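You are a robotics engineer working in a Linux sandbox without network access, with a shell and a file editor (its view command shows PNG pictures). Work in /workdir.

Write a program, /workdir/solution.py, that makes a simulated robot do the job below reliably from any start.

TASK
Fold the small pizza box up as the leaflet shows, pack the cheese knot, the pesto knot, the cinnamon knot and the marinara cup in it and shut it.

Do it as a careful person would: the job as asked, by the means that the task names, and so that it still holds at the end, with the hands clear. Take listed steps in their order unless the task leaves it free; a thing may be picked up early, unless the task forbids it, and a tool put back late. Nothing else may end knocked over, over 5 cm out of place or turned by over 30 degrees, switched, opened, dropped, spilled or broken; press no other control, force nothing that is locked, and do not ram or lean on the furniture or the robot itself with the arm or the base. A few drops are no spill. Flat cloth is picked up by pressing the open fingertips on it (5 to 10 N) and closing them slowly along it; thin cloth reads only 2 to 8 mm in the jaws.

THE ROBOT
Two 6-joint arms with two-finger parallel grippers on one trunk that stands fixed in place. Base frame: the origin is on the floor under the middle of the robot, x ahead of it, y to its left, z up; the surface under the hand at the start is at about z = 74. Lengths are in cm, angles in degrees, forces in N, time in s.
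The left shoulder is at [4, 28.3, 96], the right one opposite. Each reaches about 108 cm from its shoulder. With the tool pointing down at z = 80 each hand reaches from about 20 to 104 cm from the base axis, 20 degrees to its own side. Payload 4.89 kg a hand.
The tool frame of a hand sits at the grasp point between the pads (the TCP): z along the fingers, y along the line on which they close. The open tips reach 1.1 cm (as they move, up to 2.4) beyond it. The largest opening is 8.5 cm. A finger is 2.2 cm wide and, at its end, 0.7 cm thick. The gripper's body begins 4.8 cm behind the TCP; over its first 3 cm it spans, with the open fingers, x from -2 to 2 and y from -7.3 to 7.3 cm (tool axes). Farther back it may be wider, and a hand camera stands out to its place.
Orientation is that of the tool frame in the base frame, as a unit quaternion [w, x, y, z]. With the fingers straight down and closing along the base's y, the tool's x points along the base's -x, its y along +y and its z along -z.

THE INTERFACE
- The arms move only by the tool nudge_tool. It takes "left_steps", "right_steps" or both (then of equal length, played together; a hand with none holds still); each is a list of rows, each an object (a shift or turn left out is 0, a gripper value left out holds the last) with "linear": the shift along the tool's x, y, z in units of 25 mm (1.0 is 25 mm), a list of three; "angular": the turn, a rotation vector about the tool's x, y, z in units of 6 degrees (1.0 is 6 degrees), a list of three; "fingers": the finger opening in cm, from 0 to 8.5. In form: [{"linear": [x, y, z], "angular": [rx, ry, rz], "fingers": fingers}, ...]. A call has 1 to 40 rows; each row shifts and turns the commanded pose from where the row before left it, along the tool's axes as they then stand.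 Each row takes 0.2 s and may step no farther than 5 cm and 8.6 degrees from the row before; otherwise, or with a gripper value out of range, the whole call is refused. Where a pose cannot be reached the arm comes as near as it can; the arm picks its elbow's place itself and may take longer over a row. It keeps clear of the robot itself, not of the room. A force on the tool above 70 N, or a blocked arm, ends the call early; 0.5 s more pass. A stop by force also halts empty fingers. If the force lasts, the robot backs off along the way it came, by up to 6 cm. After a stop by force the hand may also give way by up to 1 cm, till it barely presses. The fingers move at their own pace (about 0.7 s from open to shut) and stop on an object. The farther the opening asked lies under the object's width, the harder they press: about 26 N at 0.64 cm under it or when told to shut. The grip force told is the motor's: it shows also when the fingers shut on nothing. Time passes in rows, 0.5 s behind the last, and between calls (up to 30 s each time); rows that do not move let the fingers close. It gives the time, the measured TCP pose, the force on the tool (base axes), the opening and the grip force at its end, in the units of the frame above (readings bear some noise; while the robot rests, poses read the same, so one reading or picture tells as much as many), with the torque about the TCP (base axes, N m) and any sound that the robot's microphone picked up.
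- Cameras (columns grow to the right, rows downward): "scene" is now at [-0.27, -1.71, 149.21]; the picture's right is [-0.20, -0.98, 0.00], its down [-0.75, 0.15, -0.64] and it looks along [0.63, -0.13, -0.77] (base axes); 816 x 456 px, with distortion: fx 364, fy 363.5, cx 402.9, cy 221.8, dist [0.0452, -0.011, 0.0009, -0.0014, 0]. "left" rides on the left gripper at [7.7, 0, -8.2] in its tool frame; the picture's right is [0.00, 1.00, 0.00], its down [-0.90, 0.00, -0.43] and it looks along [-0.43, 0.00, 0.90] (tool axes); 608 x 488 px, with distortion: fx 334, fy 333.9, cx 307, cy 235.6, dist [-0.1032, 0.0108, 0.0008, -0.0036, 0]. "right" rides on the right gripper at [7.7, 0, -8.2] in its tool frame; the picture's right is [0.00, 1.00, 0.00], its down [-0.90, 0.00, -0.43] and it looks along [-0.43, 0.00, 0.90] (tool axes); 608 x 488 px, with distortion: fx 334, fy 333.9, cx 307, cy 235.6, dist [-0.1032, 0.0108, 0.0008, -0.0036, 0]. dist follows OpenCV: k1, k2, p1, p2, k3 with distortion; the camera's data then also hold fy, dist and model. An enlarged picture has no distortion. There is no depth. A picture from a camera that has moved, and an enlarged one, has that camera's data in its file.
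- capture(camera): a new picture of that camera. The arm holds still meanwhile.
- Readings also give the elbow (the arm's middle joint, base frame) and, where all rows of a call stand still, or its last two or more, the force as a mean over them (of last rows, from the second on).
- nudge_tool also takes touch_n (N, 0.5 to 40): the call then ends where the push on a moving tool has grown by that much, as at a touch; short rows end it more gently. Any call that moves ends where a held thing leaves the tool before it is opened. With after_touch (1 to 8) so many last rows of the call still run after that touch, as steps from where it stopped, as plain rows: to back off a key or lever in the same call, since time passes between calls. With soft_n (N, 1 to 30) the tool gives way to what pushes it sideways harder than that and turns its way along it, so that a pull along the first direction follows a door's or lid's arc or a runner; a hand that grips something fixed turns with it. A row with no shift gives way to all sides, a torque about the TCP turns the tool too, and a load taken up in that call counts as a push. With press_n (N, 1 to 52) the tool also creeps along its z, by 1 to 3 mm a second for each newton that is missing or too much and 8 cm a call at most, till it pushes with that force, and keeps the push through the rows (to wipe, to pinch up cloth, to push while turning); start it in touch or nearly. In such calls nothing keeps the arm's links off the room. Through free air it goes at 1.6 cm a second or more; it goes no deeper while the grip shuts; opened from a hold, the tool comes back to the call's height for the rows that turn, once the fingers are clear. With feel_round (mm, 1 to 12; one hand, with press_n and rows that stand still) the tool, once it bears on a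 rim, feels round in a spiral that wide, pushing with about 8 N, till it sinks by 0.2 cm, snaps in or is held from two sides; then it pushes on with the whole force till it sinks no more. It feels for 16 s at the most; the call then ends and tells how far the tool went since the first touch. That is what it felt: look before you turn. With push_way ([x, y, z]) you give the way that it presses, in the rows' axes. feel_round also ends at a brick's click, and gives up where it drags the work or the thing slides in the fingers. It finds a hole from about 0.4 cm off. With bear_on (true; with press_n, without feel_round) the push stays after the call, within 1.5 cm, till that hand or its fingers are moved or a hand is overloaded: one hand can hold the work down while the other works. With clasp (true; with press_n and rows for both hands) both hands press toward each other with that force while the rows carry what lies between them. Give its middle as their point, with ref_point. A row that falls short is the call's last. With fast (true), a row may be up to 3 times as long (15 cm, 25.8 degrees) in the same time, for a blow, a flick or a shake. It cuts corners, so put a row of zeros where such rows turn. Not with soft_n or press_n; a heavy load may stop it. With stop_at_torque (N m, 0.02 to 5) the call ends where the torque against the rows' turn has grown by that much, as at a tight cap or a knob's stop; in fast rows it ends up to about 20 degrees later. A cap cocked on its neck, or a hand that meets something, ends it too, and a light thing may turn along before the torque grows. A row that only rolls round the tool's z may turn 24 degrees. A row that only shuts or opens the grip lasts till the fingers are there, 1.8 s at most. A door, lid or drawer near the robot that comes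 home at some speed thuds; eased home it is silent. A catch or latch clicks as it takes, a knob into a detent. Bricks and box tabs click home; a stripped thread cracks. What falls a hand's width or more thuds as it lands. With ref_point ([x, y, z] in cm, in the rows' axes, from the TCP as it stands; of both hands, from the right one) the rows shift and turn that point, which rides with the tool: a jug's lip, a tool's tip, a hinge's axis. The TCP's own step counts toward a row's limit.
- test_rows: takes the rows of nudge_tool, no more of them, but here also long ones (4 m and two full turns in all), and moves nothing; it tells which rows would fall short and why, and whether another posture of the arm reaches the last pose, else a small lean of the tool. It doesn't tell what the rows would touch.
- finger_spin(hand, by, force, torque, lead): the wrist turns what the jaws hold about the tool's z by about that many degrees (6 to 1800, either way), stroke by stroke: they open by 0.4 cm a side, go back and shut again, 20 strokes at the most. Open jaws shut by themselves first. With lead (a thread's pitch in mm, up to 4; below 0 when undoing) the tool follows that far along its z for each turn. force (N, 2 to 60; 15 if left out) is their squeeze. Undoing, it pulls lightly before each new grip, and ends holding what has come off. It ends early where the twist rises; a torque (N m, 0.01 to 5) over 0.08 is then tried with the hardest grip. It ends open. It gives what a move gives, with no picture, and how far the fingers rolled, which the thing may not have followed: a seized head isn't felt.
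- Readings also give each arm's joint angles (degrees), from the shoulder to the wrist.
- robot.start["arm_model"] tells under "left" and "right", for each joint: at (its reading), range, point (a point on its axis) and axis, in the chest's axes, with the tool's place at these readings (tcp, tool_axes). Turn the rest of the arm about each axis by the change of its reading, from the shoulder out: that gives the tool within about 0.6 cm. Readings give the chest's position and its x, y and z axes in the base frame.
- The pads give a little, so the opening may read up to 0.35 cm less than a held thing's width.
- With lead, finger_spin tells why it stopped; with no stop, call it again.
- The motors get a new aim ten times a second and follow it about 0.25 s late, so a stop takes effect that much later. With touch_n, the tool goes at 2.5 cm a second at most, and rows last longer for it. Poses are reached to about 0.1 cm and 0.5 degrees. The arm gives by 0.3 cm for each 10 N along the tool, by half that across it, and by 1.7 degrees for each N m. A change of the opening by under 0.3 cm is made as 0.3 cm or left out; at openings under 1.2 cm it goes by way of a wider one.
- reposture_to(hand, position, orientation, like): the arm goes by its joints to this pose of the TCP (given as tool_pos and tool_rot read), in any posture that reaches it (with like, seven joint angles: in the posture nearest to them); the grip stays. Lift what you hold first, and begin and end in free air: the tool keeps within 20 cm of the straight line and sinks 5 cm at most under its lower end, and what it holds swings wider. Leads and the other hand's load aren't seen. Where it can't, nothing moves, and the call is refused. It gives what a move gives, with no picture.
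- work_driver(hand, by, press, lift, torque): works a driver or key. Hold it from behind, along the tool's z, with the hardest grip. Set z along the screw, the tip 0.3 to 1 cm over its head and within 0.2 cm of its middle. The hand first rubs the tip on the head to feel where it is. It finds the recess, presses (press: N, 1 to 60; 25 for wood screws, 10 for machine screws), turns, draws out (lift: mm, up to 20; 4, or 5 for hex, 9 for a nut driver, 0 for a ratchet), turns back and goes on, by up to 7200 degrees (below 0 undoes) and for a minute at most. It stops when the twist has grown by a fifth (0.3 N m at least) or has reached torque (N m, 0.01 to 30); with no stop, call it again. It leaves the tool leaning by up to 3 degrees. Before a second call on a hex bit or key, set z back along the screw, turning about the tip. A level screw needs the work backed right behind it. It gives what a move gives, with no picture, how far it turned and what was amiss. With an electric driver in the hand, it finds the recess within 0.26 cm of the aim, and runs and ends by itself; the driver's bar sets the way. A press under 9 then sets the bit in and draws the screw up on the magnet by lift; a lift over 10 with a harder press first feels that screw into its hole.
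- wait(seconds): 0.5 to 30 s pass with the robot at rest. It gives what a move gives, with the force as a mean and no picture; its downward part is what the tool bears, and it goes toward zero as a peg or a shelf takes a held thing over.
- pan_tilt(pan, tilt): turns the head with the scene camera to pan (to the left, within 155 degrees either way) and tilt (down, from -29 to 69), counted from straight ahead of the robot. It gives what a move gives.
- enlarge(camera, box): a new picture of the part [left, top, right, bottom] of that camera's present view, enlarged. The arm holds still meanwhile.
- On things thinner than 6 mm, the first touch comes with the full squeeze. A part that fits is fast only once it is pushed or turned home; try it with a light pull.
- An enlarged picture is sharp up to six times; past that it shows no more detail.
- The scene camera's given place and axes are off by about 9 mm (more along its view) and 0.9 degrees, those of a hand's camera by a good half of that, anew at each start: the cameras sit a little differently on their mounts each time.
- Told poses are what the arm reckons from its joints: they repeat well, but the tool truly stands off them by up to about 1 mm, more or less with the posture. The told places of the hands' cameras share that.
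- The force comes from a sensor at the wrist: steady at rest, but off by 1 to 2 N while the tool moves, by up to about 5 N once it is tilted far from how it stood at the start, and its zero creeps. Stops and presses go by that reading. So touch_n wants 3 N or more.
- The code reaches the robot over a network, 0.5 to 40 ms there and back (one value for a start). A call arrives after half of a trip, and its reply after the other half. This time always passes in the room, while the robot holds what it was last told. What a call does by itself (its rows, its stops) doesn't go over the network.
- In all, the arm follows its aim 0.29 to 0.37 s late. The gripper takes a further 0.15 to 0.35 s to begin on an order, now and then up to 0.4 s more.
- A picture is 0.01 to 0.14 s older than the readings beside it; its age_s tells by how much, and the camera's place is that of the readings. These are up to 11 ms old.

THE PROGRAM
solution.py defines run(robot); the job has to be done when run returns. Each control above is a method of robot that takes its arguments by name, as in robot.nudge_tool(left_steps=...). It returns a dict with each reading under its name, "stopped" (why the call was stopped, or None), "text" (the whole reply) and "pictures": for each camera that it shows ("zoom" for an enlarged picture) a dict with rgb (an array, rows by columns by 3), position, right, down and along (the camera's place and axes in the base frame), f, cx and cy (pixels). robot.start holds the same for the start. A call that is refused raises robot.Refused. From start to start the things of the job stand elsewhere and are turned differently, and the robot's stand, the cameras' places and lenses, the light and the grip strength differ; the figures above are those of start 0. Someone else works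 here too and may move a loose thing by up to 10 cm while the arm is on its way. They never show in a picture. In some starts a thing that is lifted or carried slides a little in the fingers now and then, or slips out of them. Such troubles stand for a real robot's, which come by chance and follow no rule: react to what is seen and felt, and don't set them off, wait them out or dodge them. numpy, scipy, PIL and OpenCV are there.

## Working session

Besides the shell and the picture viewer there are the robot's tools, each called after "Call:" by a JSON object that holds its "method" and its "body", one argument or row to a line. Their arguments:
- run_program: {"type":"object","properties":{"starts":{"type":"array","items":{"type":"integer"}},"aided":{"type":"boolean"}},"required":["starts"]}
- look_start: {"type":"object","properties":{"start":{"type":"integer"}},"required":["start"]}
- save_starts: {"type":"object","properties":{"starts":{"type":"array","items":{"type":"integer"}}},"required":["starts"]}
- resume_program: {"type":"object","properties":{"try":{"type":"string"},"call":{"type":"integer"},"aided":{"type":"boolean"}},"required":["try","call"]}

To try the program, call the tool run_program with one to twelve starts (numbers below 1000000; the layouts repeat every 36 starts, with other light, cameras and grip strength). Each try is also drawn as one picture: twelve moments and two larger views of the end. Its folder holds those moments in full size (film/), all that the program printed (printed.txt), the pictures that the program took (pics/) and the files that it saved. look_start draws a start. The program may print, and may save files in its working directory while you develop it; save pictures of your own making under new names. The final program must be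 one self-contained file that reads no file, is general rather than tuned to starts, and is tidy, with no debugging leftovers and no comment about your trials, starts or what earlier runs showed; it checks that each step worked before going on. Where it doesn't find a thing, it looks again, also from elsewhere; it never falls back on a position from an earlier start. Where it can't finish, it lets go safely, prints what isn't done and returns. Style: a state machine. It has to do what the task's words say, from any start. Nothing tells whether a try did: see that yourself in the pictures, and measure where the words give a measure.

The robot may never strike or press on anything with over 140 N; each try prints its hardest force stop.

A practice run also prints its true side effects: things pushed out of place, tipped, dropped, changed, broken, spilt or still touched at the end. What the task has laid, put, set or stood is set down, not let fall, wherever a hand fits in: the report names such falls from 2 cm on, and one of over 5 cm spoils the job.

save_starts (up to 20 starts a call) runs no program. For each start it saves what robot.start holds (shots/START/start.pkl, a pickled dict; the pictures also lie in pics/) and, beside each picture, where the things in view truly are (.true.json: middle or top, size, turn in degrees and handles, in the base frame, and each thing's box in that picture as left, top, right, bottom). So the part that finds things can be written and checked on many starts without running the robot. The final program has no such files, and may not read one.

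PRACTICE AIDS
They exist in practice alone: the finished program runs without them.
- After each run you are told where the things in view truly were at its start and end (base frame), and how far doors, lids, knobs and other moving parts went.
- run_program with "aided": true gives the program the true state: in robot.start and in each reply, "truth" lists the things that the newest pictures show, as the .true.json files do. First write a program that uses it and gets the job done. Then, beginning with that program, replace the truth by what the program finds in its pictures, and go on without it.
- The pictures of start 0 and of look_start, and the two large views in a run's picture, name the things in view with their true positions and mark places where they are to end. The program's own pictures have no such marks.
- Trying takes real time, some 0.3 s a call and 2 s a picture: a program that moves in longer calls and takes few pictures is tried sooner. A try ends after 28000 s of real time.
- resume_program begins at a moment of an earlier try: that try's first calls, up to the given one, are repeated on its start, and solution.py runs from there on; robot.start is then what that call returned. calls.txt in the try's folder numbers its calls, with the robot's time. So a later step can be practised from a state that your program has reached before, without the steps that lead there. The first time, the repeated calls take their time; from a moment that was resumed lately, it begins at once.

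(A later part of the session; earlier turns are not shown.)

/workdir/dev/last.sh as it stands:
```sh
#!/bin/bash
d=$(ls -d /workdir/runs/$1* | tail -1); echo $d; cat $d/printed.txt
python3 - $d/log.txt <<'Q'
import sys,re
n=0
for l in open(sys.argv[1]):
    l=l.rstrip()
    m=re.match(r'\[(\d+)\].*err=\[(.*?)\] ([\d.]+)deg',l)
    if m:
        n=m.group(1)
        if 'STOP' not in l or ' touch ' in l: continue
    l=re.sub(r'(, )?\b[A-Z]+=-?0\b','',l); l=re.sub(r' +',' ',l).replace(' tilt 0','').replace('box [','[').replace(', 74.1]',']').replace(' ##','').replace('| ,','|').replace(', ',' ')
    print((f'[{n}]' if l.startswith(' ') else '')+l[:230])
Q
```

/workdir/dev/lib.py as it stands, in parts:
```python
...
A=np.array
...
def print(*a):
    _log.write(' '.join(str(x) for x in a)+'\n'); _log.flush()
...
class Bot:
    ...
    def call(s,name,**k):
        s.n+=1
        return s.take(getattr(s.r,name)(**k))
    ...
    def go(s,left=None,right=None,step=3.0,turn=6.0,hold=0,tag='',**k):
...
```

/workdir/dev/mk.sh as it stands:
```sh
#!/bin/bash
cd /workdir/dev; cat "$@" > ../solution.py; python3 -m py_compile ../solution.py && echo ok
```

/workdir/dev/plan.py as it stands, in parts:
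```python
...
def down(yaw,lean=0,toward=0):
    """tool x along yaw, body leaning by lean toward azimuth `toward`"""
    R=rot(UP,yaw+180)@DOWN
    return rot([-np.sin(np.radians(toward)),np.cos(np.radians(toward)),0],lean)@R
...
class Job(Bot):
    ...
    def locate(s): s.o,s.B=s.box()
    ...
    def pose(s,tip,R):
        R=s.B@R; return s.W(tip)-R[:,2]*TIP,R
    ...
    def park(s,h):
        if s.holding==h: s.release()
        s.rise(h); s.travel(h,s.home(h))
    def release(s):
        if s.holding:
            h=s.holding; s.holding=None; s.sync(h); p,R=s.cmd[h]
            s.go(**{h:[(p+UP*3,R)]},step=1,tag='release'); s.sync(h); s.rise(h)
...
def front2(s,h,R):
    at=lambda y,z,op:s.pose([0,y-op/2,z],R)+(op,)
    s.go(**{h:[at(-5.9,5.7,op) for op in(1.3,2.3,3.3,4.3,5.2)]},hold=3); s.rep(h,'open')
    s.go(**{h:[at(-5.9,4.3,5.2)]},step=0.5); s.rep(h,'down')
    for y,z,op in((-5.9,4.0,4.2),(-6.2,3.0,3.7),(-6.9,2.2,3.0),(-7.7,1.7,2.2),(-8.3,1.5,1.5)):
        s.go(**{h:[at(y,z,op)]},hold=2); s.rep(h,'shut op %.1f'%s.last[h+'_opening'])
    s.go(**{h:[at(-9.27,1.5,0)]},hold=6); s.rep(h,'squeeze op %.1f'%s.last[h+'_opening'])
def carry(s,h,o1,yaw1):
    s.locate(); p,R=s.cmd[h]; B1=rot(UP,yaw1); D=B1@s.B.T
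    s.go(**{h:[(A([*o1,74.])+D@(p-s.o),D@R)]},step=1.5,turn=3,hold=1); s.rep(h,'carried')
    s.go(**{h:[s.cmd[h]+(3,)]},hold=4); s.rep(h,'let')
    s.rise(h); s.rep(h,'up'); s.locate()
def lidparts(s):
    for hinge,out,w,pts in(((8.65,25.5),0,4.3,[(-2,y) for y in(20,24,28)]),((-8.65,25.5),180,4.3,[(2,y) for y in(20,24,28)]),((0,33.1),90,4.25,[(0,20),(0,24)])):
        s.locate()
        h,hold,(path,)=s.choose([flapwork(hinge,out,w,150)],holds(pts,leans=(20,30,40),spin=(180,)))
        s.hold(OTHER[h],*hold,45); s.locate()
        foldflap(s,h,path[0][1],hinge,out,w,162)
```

Call:
{"method": "resume_program", "body": {
  "try": "024_start13",
  "call": 83,
  "aided": true
}}

```text
start 13: the program ran to its end; ended at 243 s after 8 calls; force stops 0; side effects: knot box is still touched; knot box front is still touched; knot box inner is still touched; picture: runs/025_start13/film.png
truly, at the start (base frame, cm): small pizza box middle [72.6, -3.1, 74.1], turned -162.0 degrees; cheese knot middle [60.9, 28.3, 75.7], turned 111.0 degrees; small pizza box inside top [72.7, -3.3, 74.3], turned -162.0 degrees; pesto knot middle [57.9, 36.1, 75.7], turned 161.0 degrees; cinnamon knot middle [53.1, 25.3, 75.7], turned -149.0 degrees; marinara cup middle [50.0, 33.1, 75.7], turned 111.0 degrees; small pizza box right side middle [61.5, -6.7, 74.1], turned to 0.0 degrees (shut 90.0, open 0.0); order tray middle [55.5, 30.7, 74.6], turned 111.0 degrees; small pizza box right front ear middle [57.8, 5.0, 74.1], turned to -0.0 degrees (shut 90.0, open 0.0); small pizza box right back ear middle [65.2, -18.3, 74.1], turned to 0.0 degrees (shut 90.0, open 0.0); small pizza box front wall middle [68.9, 8.5, 74.1], turned to -0.0 degrees (shut 90.0, open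 0.0); small pizza box wall top middle [68.1, 11.3, 74.1], turned to -0.0 degrees (shut 90.0, open 0.0); small pizza box back wall middle [76.3, -14.8, 74.1], turned to -0.0 degrees (shut 90.0, open 0.0); small pizza box inner wall middle [67.2, 14.0, 74.1], turned to 0.0 degrees (shut 90.0, open 0.0); small pizza box right lid wing middle [69.8, -29.5, 74.1], turned to 0.0 degrees (shut 90.0, open 0.0); small pizza box left side middle [83.8, 0.4, 74.1], turned to -0.0 degrees (shut 90.0, open 0.0)
truly, at the end (base frame, cm): small pizza box middle [70.6, -2.0, 74.1], turned -161.0 degrees; cheese knot middle [60.9, 28.3, 75.7], turned 111.0 degrees; small pizza box inside top [70.6, -2.1, 74.3], turned -161.0 degrees; pesto knot middle [57.9, 36.1, 75.7], turned 161.0 degrees; cinnamon knot middle [53.1, 25.3, 75.7], turned -149.0 degrees; marinara cup middle [50.0, 33.1, 75.7], turned 111.0 degrees; small pizza box wall top middle [67.5, 6.9, 79.2], turned to 93.0 degrees (shut 90.0, open 0.0); small pizza box inner wall middle [67.9, 5.8, 76.9], turned to 68.0 degrees (shut 90.0, open 0.0); small pizza box front wall middle [67.4, 7.2, 76.7], turned to 88.8 degrees (shut 90.0, open 0.0); small pizza box back wall middle [74.5, -13.6, 74.1], turned to 0.0 degrees (shut 90.0, open 0.0); small pizza box left front ear middle [73.4, 8.9, 76.7], turned to 89.6 degrees (shut 90.0, open 0.0); small pizza box right front ear middle [61.7, 4.9, 76.7], turned to 89.6 degrees (shut 90.0, open 0.0); small pizza box right back ear middle [67.7, -13.4, 76.7], turned to 78.0 degrees (shut 90.0, open 0.0); small pizza box left back ear middle [79.8, -9.3, 76.7], turned to 77.7 degrees (shut 90.0, open 0.0); small pizza box right side middle [61.9, -4.9, 76.7], turned to 90.2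 degrees (shut 90.0, open 0.0); small pizza box left side middle [79.2, 1.0, 76.7], turned to 90.2 degrees (shut 90.0, open 0.0)
truly, parts that move: small pizza box right side turns from 90 (shut) to 0 (open) degrees: 0 at the start, 0 to 159.3 on the way, 90.2 at the end; small pizza box right front ear turns from 90 (shut) to 0 (open) degrees: -0 at the start, -73.1 to 156.3 on the way, 89.6 at the end; small pizza box right back ear turns from 90 (shut) to 0 (open) degrees: 0 at the start, -73.1 to 147.1 on the way, 78 at the end; small pizza box front wall turns from 90 (shut) to 0 (open) degrees: -0 at the start, -0 to 90.9 on the way, 88.8 at the end; small pizza box wall top turns from 90 (shut) to 0 (open) degrees: -0 at the start, -0 to 97.5 on the way, 93 at the end; small pizza box back wall turns from 90 (shut) to 0 (open) degrees: -0 at the start, -0 to -0 on the way, 0 at the end; small pizza box inner wall turns from 90 (shut) to 0 (open) degrees: 0 at the start, 0 to 68 on the way, 68 at the end; small pizza box right lid wing turns from 90 (shut) to 0 (open) degrees: 0 at the start, 0 to 0 on the way, -0 at the end
```

```bash
/workdir/dev/last.sh | sed 's/[LR][BF]E=[0-9]* //g'
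```

```text
/workdir/runs/025_start13
[1] open tip [ 0.03 -8.48 5.7 ] F [0.38 0.19 2.6 ] [70.6 -2.1] -161.0 | FW=86 IW=12 LS=87 RS=87 WT=75
[2] down tip [ 0.04 -8.53 4.36] F [0.74 0.91 3.8 ] [70.6 -2.1] -161.0 | FW=86 IW=16 LS=89 RS=89 WT=89
[3] shut op 4.2 tip [ 0.03 -8.04 4.07] F [ 2.23 -1.19 4.5 ] [70.6 -2.1] -161.0 | FW=86 IW=18 LS=90 RS=90 WT=93
[4] shut op 3.8 tip [ 0.01 -8.1 3.07] F [ 0.97 -0.55 5.1 ] [70.6 -2.1] -161.0 | FW=88 IW=29 LS=90 RS=90 WT=97
[5] shut op 3.1 tip [-0.01 -8.43 2.29] F [0.13 0.38 6.3 ] [70.6 -2.1] -161.0 | FW=88 IW=46 LS=90 RS=90 WT=98
[6] shut op 2.2 tip [-0.03 -8.79 1.87] F [0.89 0.12 5.8 ] [70.6 -2.1] -161.0 | FW=89 IW=62 LS=90 RS=90 WT=97
[7] shut op 2.2 tip [-0.04 -8.73 1.79] F [-0.49 4.4 9.5 ] [70.6 -2.0] -161.0 | FW=89 IW=64 LS=90 RS=90 WT=96
[8] squeeze op 2.1 tip [-0.01 -8.82 1.81] F [0.2 7.33 9.1 ] [70.6 -2.0] -161.0 | FW=89 IW=68 LS=90 RS=90 WT=93
```

```bash
cd /workdir; grep -vE '##' runs/025_start13/log.txt | cut -c1-200; cat > dev/e8.py <<'P'

def run(robot):
    s=Job(robot); s.locate(); t0=time.time(); s.holding='right'; s.F0=A([0,0,0.]); h='left'
    R=min((down(k) for k in(0,180)),key=lambda R:np.abs(s.B@R-s.cmd[h][1]).sum())
    front2(s,h,R)
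    rep=lambda:s.rep(h,'op %.1f gf %.1f'%(s.last[h+'_opening'],s.last[h+'_grasp_force']))
    s.call('enlarge',camera='left',box=[150,100,460,400]); s.call('capture',camera='right')
    for y,z in((-9.27,1.0),(-9.6,1.0),(-10,1.0),(-10.4,1.0)):
        if s.T['inner wall']['now']>85: break
        s.go(left=[s.pose([0,y,z],R)],hold=4); rep()
    s.go(**{h:[s.cmd[h]+(3,)]},hold=4); rep()
P
cd dev; ./mk.sh lib.py kin.py plan.py e8.py
```

```text
[1] t=232.6  left p=[67.8   5.92 82.07] err=[-0.03 -0.02 -0.  ] 0.3deg F=[-0.3 -0.3  2.6] op=5.29 gf=1.0 
[2] t=233.9  left p=[67.77  5.96 80.73] err=[-0.06  0.02  0.06] 0.3deg F=[-0.4 -1.1  3.8] op=5.33 gf=1.6 
[3] t=235.1  left p=[67.94  5.5  80.44] err=[-0.06  0.04  0.07] 0.4deg F=[-2.5  0.4  4.5] op=4.25 gf=0.4 
[4] t=236.3  left p=[67.94  5.56 79.44] err=[-0.04  0.05  0.07] 0.4deg F=[-1.1  0.2  5.1] op=3.82 gf=1.0 
[5] t=237.6  left p=[67.85  5.87 78.66] err=[-0.02  0.03  0.09] 0.5deg F=[ 0.  -0.4  6.3] op=3.1 gf=1.5 
[6] t=238.8  left p=[67.75  6.22 78.24] err=[ 0.01 -0.    0.17] 0.5deg F=[-0.8 -0.4  5.8] op=2.2 gf=2.9 
[7] t=240.7  left p=[67.76  6.29 78.16] err=[ 0.11 -0.17  0.29] 0.9deg F=[ 1.9 -4.   9.5] op=2.16 gf=13.0 
[8] t=242.7  left p=[67.71  6.37 78.18] err=[ 0.13 -0.29  0.31] 1.0deg F=[ 2.2 -7.   9.1] op=2.12 gf=20.5 
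ok
```

Call:
{"method": "resume_program", "body": {
  "try": "024_start13",
  "call": 83,
  "aided": true
}}

```text
start 13: the program ran to its end; ended at 252 s after 15 calls; force stops 0; side effects: knot box is still touched; knot box inner is still touched; picture: runs/026_start13/film.png
truly, at the start (base frame, cm): small pizza box middle [72.6, -3.1, 74.1], turned -162.0 degrees; cheese knot middle [60.9, 28.3, 75.7], turned 111.0 degrees; small pizza box inside top [72.7, -3.3, 74.3], turned -162.0 degrees; pesto knot middle [57.9, 36.1, 75.7], turned 161.0 degrees; cinnamon knot middle [53.1, 25.3, 75.7], turned -149.0 degrees; marinara cup middle [50.0, 33.1, 75.7], turned 111.0 degrees; small pizza box right side middle [61.5, -6.7, 74.1], turned to 0.0 degrees (shut 90.0, open 0.0); order tray middle [55.5, 30.7, 74.6], turned 111.0 degrees; small pizza box right front ear middle [57.8, 5.0, 74.1], turned to -0.0 degrees (shut 90.0, open 0.0); small pizza box right back ear middle [65.2, -18.3, 74.1], turned to 0.0 degrees (shut 90.0, open 0.0); small pizza box front wall middle [68.9, 8.5, 74.1], turned to -0.0 degrees (shut 90.0, open 0.0); small pizza box wall top middle [68.1, 11.3, 74.1], turned to -0.0 degrees (shut 90.0, open 0.0); small pizza box back wall middle [76.3, -14.8, 74.1], turned to -0.0 degrees (shut 90.0, open 0.0); small pizza box inner wall middle [67.2, 14.0, 74.1], turned to 0.0 degrees (shut 90.0, open 0.0); small pizza box right lid wing middle [69.8, -29.5, 74.1], turned to 0.0 degrees (shut 90.0, open 0.0); small pizza box left side middle [83.8, 0.4, 74.1], turned to -0.0 degrees (shut 90.0, open 0.0)
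truly, at the end (base frame, cm): small pizza box middle [70.4, -1.5, 74.1], turned -161.0 degrees; cheese knot middle [60.9, 28.3, 75.7], turned 111.0 degrees; small pizza box inside top [70.4, -1.7, 74.3], turned -161.0 degrees; pesto knot middle [57.9, 36.1, 75.7], turned 161.0 degrees; cinnamon knot middle [53.1, 25.3, 75.7], turned -149.0 degrees; marinara cup middle [50.0, 33.1, 75.7], turned 111.0 degrees; small pizza box wall top middle [67.3, 7.5, 79.3], turned to 85.6 degrees (shut 90.0, open 0.0); small pizza box inner wall middle [67.8, 6.1, 77.1], turned to 69.1 degrees (shut 90.0, open 0.0); small pizza box front wall middle [67.3, 7.7, 76.7], turned to 88.2 degrees (shut 90.0, open 0.0); small pizza box back wall middle [74.3, -13.1, 74.2], turned to 0.0 degrees (shut 90.0, open 0.0); small pizza box right back ear middle [67.6, -12.9, 76.7], turned to 77.9 degrees (shut 90.0, open 0.0); small pizza box left back ear middle [79.6, -8.9, 76.7], turned to 77.7 degrees (shut 90.0, open 0.0); small pizza box right side middle [61.7, -4.4, 76.7], turned to 90.1 degrees (shut 90.0, open 0.0); small pizza box left side middle [79.0, 1.4, 76.7], turned to 90.1 degrees (shut 90.0, open 0.0); small pizza box lid middle [78.1, -24.1, 74.2], turned to -0.0 degrees (shut 90.0, open 0.0); small pizza box right lid wing middle [68.1, -27.9, 74.2], turned to -0.0 degrees (shut 90.0, open 0.0)
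truly, parts that move: small pizza box right side turns from 90 (shut) to 0 (open) degrees: 0 at the start, 0 to 90.2 on the way, 90.1 at the end; small pizza box right front ear turns from 90 (shut) to 0 (open) degrees: -0 at the start, -0 to 95.5 on the way, 89.6 at the end; small pizza box right back ear turns from 90 (shut) to 0 (open) degrees: 0 at the start, 0 to 78 on the way, 77.9 at the end; small pizza box front wall turns from 90 (shut) to 0 (open) degrees: -0 at the start, -0 to 88.9 on the way, 88.2 at the end; small pizza box wall top turns from 90 (shut) to 0 (open) degrees: -0 at the start, -0 to 97.4 on the way, 85.6 at the end; small pizza box back wall turns from 90 (shut) to 0 (open) degrees: -0 at the start, -0 to -0 on the way, 0 at the end; small pizza box inner wall turns from 90 (shut) to 0 (open) degrees: 0 at the start, 0 to 77.2 on the way, 69.1 at the end; small pizza box right lid wing turns from 90 (shut) to 0 (open) degrees: 0 at the start, 0 to 0 on the way, -0 at the end
```

```bash
/workdir/dev/last.sh | sed 's/[LR][BF]E=[0-9]* //g' | tail -n +8; ls /workdir/runs/026*/pics
```

```text
[7] shut op 2.2 tip [-0.01 -8.72 1.81] F [-0.59 4.75 9.1 ] [70.6 -2.0] -161.0 | FW=89 IW=64 LS=90 RS=90 WT=96
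[8] squeeze op 2.1 tip [ 0. -8.82 1.81] F [0.33 7.4 9.4 ] [70.6 -2.0] -161.0 | FW=89 IW=68 LS=90 RS=90 WT=93
[11] op 2.1 gf 20.8 tip [ 0. -8.84 1.81] F [ 2.33 4.91 19.7 ] [70.6 -2.0] -161.0 | FW=89 IW=69 LS=90 RS=90 WT=92
[12] op 2.0 gf 19.0 tip [-0.02 -8.88 1.79] F [ 0.13 13.28 18.5 ] [70.6 -2.0] -161.0 | FW=89 IW=71 LS=90 RS=90 WT=91
[13] op 2.0 gf 18.0 tip [ 0. -8.83 1.81] F [ 0.27 17.99 16.3 ] [70.5 -1.7] -161.0 | FW=89 IW=74 LS=90 RS=90 WT=89
[14] op 1.9 gf 17.5 tip [-0.01 -8.93 1.8 ] F [ 0.37 21.34 16.4 ] [70.4 -1.5] -161.0 | FW=89 IW=77 LS=90 RS=90 WT=87
[15] op 3.0 gf 0.9 tip [-0.02 -8.89 1.89] F [-0.56 1.14 2.3 ] [70.4 -1.5] -161.0 | FW=88 IW=69 LS=90 RS=90 WT=86
121_zoom.json
121_zoom.png
122_right.json
122_right.png
```

```bash
cd /workdir/dev; sed -i 's/(-6.9,2.2,3.0),(-7.7,1.7,2.2),(-8.3,1.5,1.5))/(-7.0,2.6,2.9),(-7.9,2.5,2.0))/; s/at(-9.27,1.5,0)/at(-9.27,2.5,0)/' plan.py
cat > e8.py <<'P'

def run(robot):
    s=Job(robot); s.locate(); t0=time.time(); s.holding='right'; s.F0=A([0,0,0.]); h='left'
    R=min((down(k) for k in(0,180)),key=lambda R:np.abs(s.B@R-s.cmd[h][1]).sum())
    front2(s,h,R)
    if s.T['inner wall']['now']<80: return
    s.release(); s.park('right'); carry(s,h,(62,7),-143); lidparts(s)
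    s.release(); s.park('left'); s.park('right')
    s.call('enlarge',camera='scene',box=[300,150,560,290]); print('wall',time.time()-t0)
P
./mk.sh lib.py kin.py plan.py e8.py
```

```text
ok
```

Call:
{"method": "resume_program", "body": {
  "try": "024_start13",
  "call": 83,
  "aided": true
}}

```text
start 13: the program ran to its end; ended at 241 s after 7 calls; force stops 0; side effects: knot box is still touched; knot box front is still touched; knot box inner is still touched; picture: runs/027_start13/film.png
truly, at the start (base frame, cm): small pizza box middle [72.6, -3.1, 74.1], turned -162.0 degrees; cheese knot middle [60.9, 28.3, 75.7], turned 111.0 degrees; small pizza box inside top [72.7, -3.3, 74.3], turned -162.0 degrees; pesto knot middle [57.9, 36.1, 75.7], turned 161.0 degrees; cinnamon knot middle [53.1, 25.3, 75.7], turned -149.0 degrees; marinara cup middle [50.0, 33.1, 75.7], turned 111.0 degrees; small pizza box right side middle [61.5, -6.7, 74.1], turned to 0.0 degrees (shut 90.0, open 0.0); order tray middle [55.5, 30.7, 74.6], turned 111.0 degrees; small pizza box right front ear middle [57.8, 5.0, 74.1], turned to -0.0 degrees (shut 90.0, open 0.0); small pizza box right back ear middle [65.2, -18.3, 74.1], turned to 0.0 degrees (shut 90.0, open 0.0); small pizza box front wall middle [68.9, 8.5, 74.1], turned to -0.0 degrees (shut 90.0, open 0.0); small pizza box wall top middle [68.1, 11.3, 74.1], turned to -0.0 degrees (shut 90.0, open 0.0); small pizza box back wall middle [76.3, -14.8, 74.1], turned to -0.0 degrees (shut 90.0, open 0.0); small pizza box inner wall middle [67.2, 14.0, 74.1], turned to 0.0 degrees (shut 90.0, open 0.0); small pizza box right lid wing middle [69.8, -29.5, 74.1], turned to 0.0 degrees (shut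 90.0, open 0.0); small pizza box left side middle [83.8, 0.4, 74.1], turned to -0.0 degrees (shut 90.0, open 0.0)
truly, at the end (base frame, cm): small pizza box middle [70.5, -1.9, 74.1], turned -161.0 degrees; cheese knot middle [60.9, 28.3, 75.7], turned 111.0 degrees; small pizza box inside top [70.6, -2.1, 74.3], turned -161.0 degrees; pesto knot middle [57.9, 36.1, 75.7], turned 161.0 degrees; cinnamon knot middle [53.1, 25.3, 75.7], turned -149.0 degrees; marinara cup middle [50.0, 33.1, 75.7], turned 111.0 degrees; small pizza box wall top middle [67.5, 7.0, 79.2], turned to 95.1 degrees (shut 90.0, open 0.0); small pizza box inner wall middle [67.9, 5.8, 76.9], turned to 65.1 degrees (shut 90.0, open 0.0); small pizza box front wall middle [67.4, 7.3, 76.7], turned to 88.8 degrees (shut 90.0, open 0.0); small pizza box back wall middle [74.5, -13.5, 74.2], turned to 0.0 degrees (shut 90.0, open 0.0); small pizza box right back ear middle [67.7, -13.4, 76.7], turned to 78.0 degrees (shut 90.0, open 0.0); small pizza box left back ear middle [79.8, -9.3, 76.7], turned to 77.7 degrees (shut 90.0, open 0.0); small pizza box right side middle [61.9, -4.9, 76.7], turned to 90.1 degrees (shut 90.0, open 0.0); small pizza box left side middle [79.2, 1.0, 76.7], turned to 90.1 degrees (shut 90.0, open 0.0); small pizza box lid middle [78.3, -24.6, 74.2], turned to -0.0 degrees (shut 90.0, open 0.0); small pizza box right lid wing middle [68.2, -28.4, 74.2], turned to -0.0 degrees (shut 90.0, open 0.0)
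truly, parts that move: small pizza box right side turns from 90 (shut) to 0 (open) degrees: 0 at the start, 0 to 90.1 on the way, 90.1 at the end; small pizza box right front ear turns from 90 (shut) to 0 (open) degrees: -0 at the start, -0 to 95.5 on the way, 89.6 at the end; small pizza box right back ear turns from 90 (shut) to 0 (open) degrees: 0 at the start, 0 to 78 on the way, 78 at the end; small pizza box front wall turns from 90 (shut) to 0 (open) degrees: -0 at the start, -0 to 88.9 on the way, 88.8 at the end; small pizza box wall top turns from 90 (shut) to 0 (open) degrees: -0 at the start, -0 to 97.3 on the way, 95.1 at the end; small pizza box back wall turns from 90 (shut) to 0 (open) degrees: -0 at the start, -0 to -0 on the way, 0 at the end; small pizza box inner wall turns from 90 (shut) to 0 (open) degrees: 0 at the start, 0 to 65.1 on the way, 65.1 at the end; small pizza box right lid wing turns from 90 (shut) to 0 (open) degrees: 0 at the start, 0 to 0 on the way, -0 at the end
```

```bash
/workdir/dev/last.sh | sed 's/[LR][BF]E=[0-9]* //g; s/[LR]S=90 //g' | tail -n +5
```

```text
[4] shut op 3.8 tip [ 0. -8.07 3.12] F [ 0.88 -0.83 4.9 ] [70.6 -2.1] -161.0 | FW=88 IW=28 WT=97
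[5] shut op 3.0 tip [-0.02 -8.46 2.65] F [-0.28 0.1 4.7 ] [70.6 -2.1] -161.0 | FW=88 IW=43 WT=97
[6] shut op 2.2 tip [ 0.02 -8.7 2.49] F [-0.14 2.06 2.3 ] [70.6 -2.0] -161.0 | FW=89 IW=57 WT=97
[7] squeeze op 1.9 tip [-0.01 -8.86 2.44] F [-0.15 4.49 0.7 ] [70.5 -1.9] -161.0 | FW=89 IW=65 WT=95
```

```bash
cd /workdir; ls; ls dev runs; cat dev/lib.py; cat dev/kin.py
```

```text
__pycache__
dev
pics
runs
shots
show_true.py
solution.py
start0
dev:
e1.py
e2.py
e3.py
e4.py
e5.py
e6.py
e7.py
e8.py
kin.py
last.sh
lib.py
log.txt
mk.sh
plan.py
rect.py
tk.py
tv.py
vis.py

runs:
003_start4
004_start13
005_start13
006_start13
007_start13
008_start13
009_start13
010_start13
011_start13
012_start13
013_start13
014_start13
015_start13
016_start13
017_start13
018_start13
019_start13
020_start13
021_start13
022_start13
023_start13
023_start49
024_start13
025_start13
026_start13
027_start13
import numpy as np, time
from scipy.spatial.transform import Rotation as Rot, Slerp
np.set_printoptions(precision=2,suppress=True,linewidth=200)
A=np.array
def unit(v):
    v=A(v,float); return v/np.linalg.norm(v)
def rot(axis,deg): return Rot.from_rotvec(unit(axis)*np.radians(deg)).as_matrix()
def q2R(q): return Rot.from_quat([q[1],q[2],q[3],q[0]]).as_matrix()
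def R2q(R):
    q=Rot.from_matrix(R).as_quat(); return [q[3],q[0],q[1],q[2]]
def frame(z,y):
    z=unit(z); y=A(y,float); y=unit(y-z*(y@z)); return np.stack([np.cross(y,z),y,z],1)
_log=open('log.txt','w')
def print(*a):
    _log.write(' '.join(str(x) for x in a)+'\n'); _log.flush()
TIP=2.37
class Bot:
    def __init__(s,robot):
        s.r=robot; s.last=robot.start; s.T={}; s.n=0
        s.cmd={h:s.meas(h) for h in('left','right')}
        s.take(robot.start)
    def meas(s,h): return A(s.last[h+'_tool_pos'],float),q2R(s.last[h+'_tool_rot'])
    def force(s,h): return A(s.last[h+'_force'],float)
    def take(s,r):
        if 'left_tool_pos' in r: s.last=r
        for t in r.get('truth') or []: s.T[t['name'].replace('small pizza box ','')]=t
        s.seen=[t['name'].replace('small pizza box ','') for t in r.get('truth') or []]
        return r
    def call(s,name,**k):
        s.n+=1
        return s.take(getattr(s.r,name)(**k))
    def box(s):
        b=s.T['small pizza box']; 
        return A([b['centre'][0],b['centre'][1],74.0]),rot([0,0,1],b['yaw'])
    def angles(s):
        b=s.T['small pizza box']
        return f"box {b['centre']} {b['yaw']} tilt {b.get('tilt')} | "+', '.join(f"{''.join(w[0] for w in n.split()).upper()}={s.T[n]['now']:.0f}" for n in sorted(s.seen) if 'now' in s.T[n])
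    def rows(s,h,way,step=3.0,turn=6.0):
        p,R=s.cmd[h]; out=[]
        for w in way:
            p1,R1=A(w[0],float),w[1]; f=w[2] if len(w)>2 else None
            rv=Rot.from_matrix(R.T@R1).as_rotvec()
            n=max(1,int(np.ceil(max(np.linalg.norm(p1-p)/step,np.degrees(np.linalg.norm(rv))/turn)-1e-6)))
            d=(p1-p)/n
            for i in range(n):
                row={'linear':[float(x) for x in R.T@d/2.5],'angular':[float(x) for x in np.degrees(rv)/n/6]}
                if f is not None: row['fingers']=float(f)
                out.append(row); R=R@Rot.from_rotvec(rv/n).as_matrix()
            p,R=p1,R1
        return out,(p,R)
    def go(s,left=None,right=None,step=3.0,turn=6.0,hold=0,tag='',**k):
        plan={h:s.rows(h,w,step,turn) for h,w in(('left',left),('right',right)) if w}
        n=max(len(v[0]) for v in plan.values())+hold
        for i in range(0,n,40):
            a={h+'_steps':(v[0]+[{}]*n)[i:min(n,i+40)] for h,v in plan.items()}
            r=s.call('nudge_tool',**a,**k)
            if r['stopped']: break
        for h,v in plan.items():
            s.cmd[h]=v[1]
            p,R=s.meas(h)
            e=p-v[1][0]; ea=np.degrees(Rot.from_matrix(v[1][1].T@R).magnitude())
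            print(f"[{s.n}] t={r['clock']} {tag} {h} p={p} err={e} {ea:.1f}deg F={s.force(h)} op={r[h+'_opening']} gf={r[h+'_grasp_force']} {'STOP '+r['stopped'][:70] if r['stopped'] else ''}")
            if r['stopped'] or 'press_n' in k or 'soft_n' in k or 'touch_n' in k: s.cmd[h]=(p,R)
        extra=[l for l in r['text'].split('\n') if not l.startswith(('left_','right_','chest','head pan','clock','left joints','right joints','stopped in'))]
        if extra: print('    ',extra)
        return r

UP=A([0,0,1.])
def dot(a,b): return (a*b).sum(-1)
class Arm:
    """Closed-form kinematics of one arm (elbow up) and its shape as a row of balls."""
    def __init__(s,hand,model,chest):
        P=A(model['point'])+A(chest); s.side=1 if hand=='left' else -1
        d=lambda i,j:float(np.linalg.norm(P[i]-P[j]))
        s.base=P[0]; s.upper=42.5; s.fore=d(3,4); s.off=13.4; s.link=10.0; s.tool=24.2
        s.lim=A(model['range'])[[0,1,3,4,5,6]]
    def plane(s,q1):
        c,n=np.cos(q1),np.sin(q1)
        return np.stack([c,-s.side*n,0*c],-1),np.stack([-n,-s.side*c,0*c],-1)
    def ik(s,p,R):
        z=R[...,2]; C=p-s.tool*z-s.base
        rho=np.maximum(np.hypot(C[...,0],C[...,1]),s.off+1e-3)
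        q1=np.arctan2(-s.side*C[...,1],C[...,0])-np.arcsin(s.off/rho)
        u,v=s.plane(q1)
        e=np.arctan2(dot(z,u),-z[...,2])
        q5=np.arccos(np.clip(dot(z,v),-1,1))
        a=dot(C,u)-s.link*np.cos(e); h=C[...,2]-s.link*np.sin(e); D=np.hypot(a,h)
        q3=np.arccos(np.clip((D*D-s.upper**2-s.fore**2)/(2*s.upper*s.fore),-1,1))
        q2=np.arctan2(a,h)-np.arctan2(s.fore*np.sin(q3),s.upper+s.fore*np.cos(q3))
        w=u*np.cos(e)[...,None]+UP*np.sin(e)[...,None]
        q6=np.arctan2(-s.side*dot(R[...,1],w),-dot(R[...,0],w))
        return np.degrees(np.stack([q1,q2,q3,e+q2+q3,q5,q6],-1)),s.upper+s.fore-D
    def fk(s,q):
        q1,q2,q3,q4,q5,q6=np.moveaxis(np.radians(q),-1,0)
        u,v=s.plane(q1); N=lambda x:x[...,None]
        E=s.base+s.upper*(u*N(np.sin(q2))+UP*N(np.cos(q2)))
        F=E+s.fore*(u*N(np.sin(q2+q3))+UP*N(np.cos(q2+q3)))
        e=q4-q2-q3; w=u*N(np.cos(e))+UP*N(np.sin(e)); dn=u*N(np.sin(e))-UP*N(np.cos(e))
        z=dn*N(np.sin(q5))+v*N(np.cos(q5))
        C=F+s.off*v+s.link*w
        t=np.cross(z,w)
        x=-w*N(np.cos(q6))+t*N(np.sin(q6))*s.side
        R=np.stack([x,np.cross(z,x),z],-1)
        return C+s.tool*z,R,(E,F,C,v,w)
    def balls(s,q):
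        p,R,(E,F,C,v,w)=s.fk(q)
        hand=p[...,None,:]+np.einsum('...ij,kj->...ki',R,HAND[:,:3])
        rest=[C-5*w,C-10*w,C-13*w,F+6.5*v,F,F-2*v]+[F+(E-F)*k/6 for k in range(1,7)]+[E+7*v]+[E+13.8*v+(s.base-E)*k/5 for k in range(6)]
        return np.concatenate([hand,np.stack(rest,-2)],-2)
    def slack(s,p,R):
        q,reach=s.ik(p,R)
        lim=np.minimum(q-s.lim[:,0],s.lim[:,1]-q).min(-1)
        wrist=np.minimum(q[...,4],180-q[...,4])-20
        return q,np.minimum(reach,np.minimum(lim,wrist)/4)
HAND=A([[0,0,1.3,1.1],[0,0,-.6,1.3],[0,1.2,-2.8,1.7],[0,-1.2,-2.8,1.7],[0,3,-5.2,2],[0,-3,-5.2,2],[0,4.3,-7.2,2.1],[0,-4.3,-7.2,2.1],
  [0,0,-8.5,3.8],[0,0,-12,4.3],[8.2,0,-9.2,2.2],[5.5,0,-11,1.5],[-5,0,-11,2.2],[0,0,-16.5,4.2],[0,0,-20.5,4.2],[0,0,-24,4.8],[0,0,-27,4.5]])
RAD=np.concatenate([HAND[:,3],[4.5,4.5,4.5,4.3,4.5,4.5],[4.2,4.2,4.4,4.8,5.5,6.5],[6.5],[6.5,5.5,5.5,5.5,5.5,7]])
def gap(a,b):
    d=np.linalg.norm(a[...,:,None,:]-b[...,None,:,:],axis=-1)-RAD[:,None]-RAD
    return d.min((-1,-2))
```

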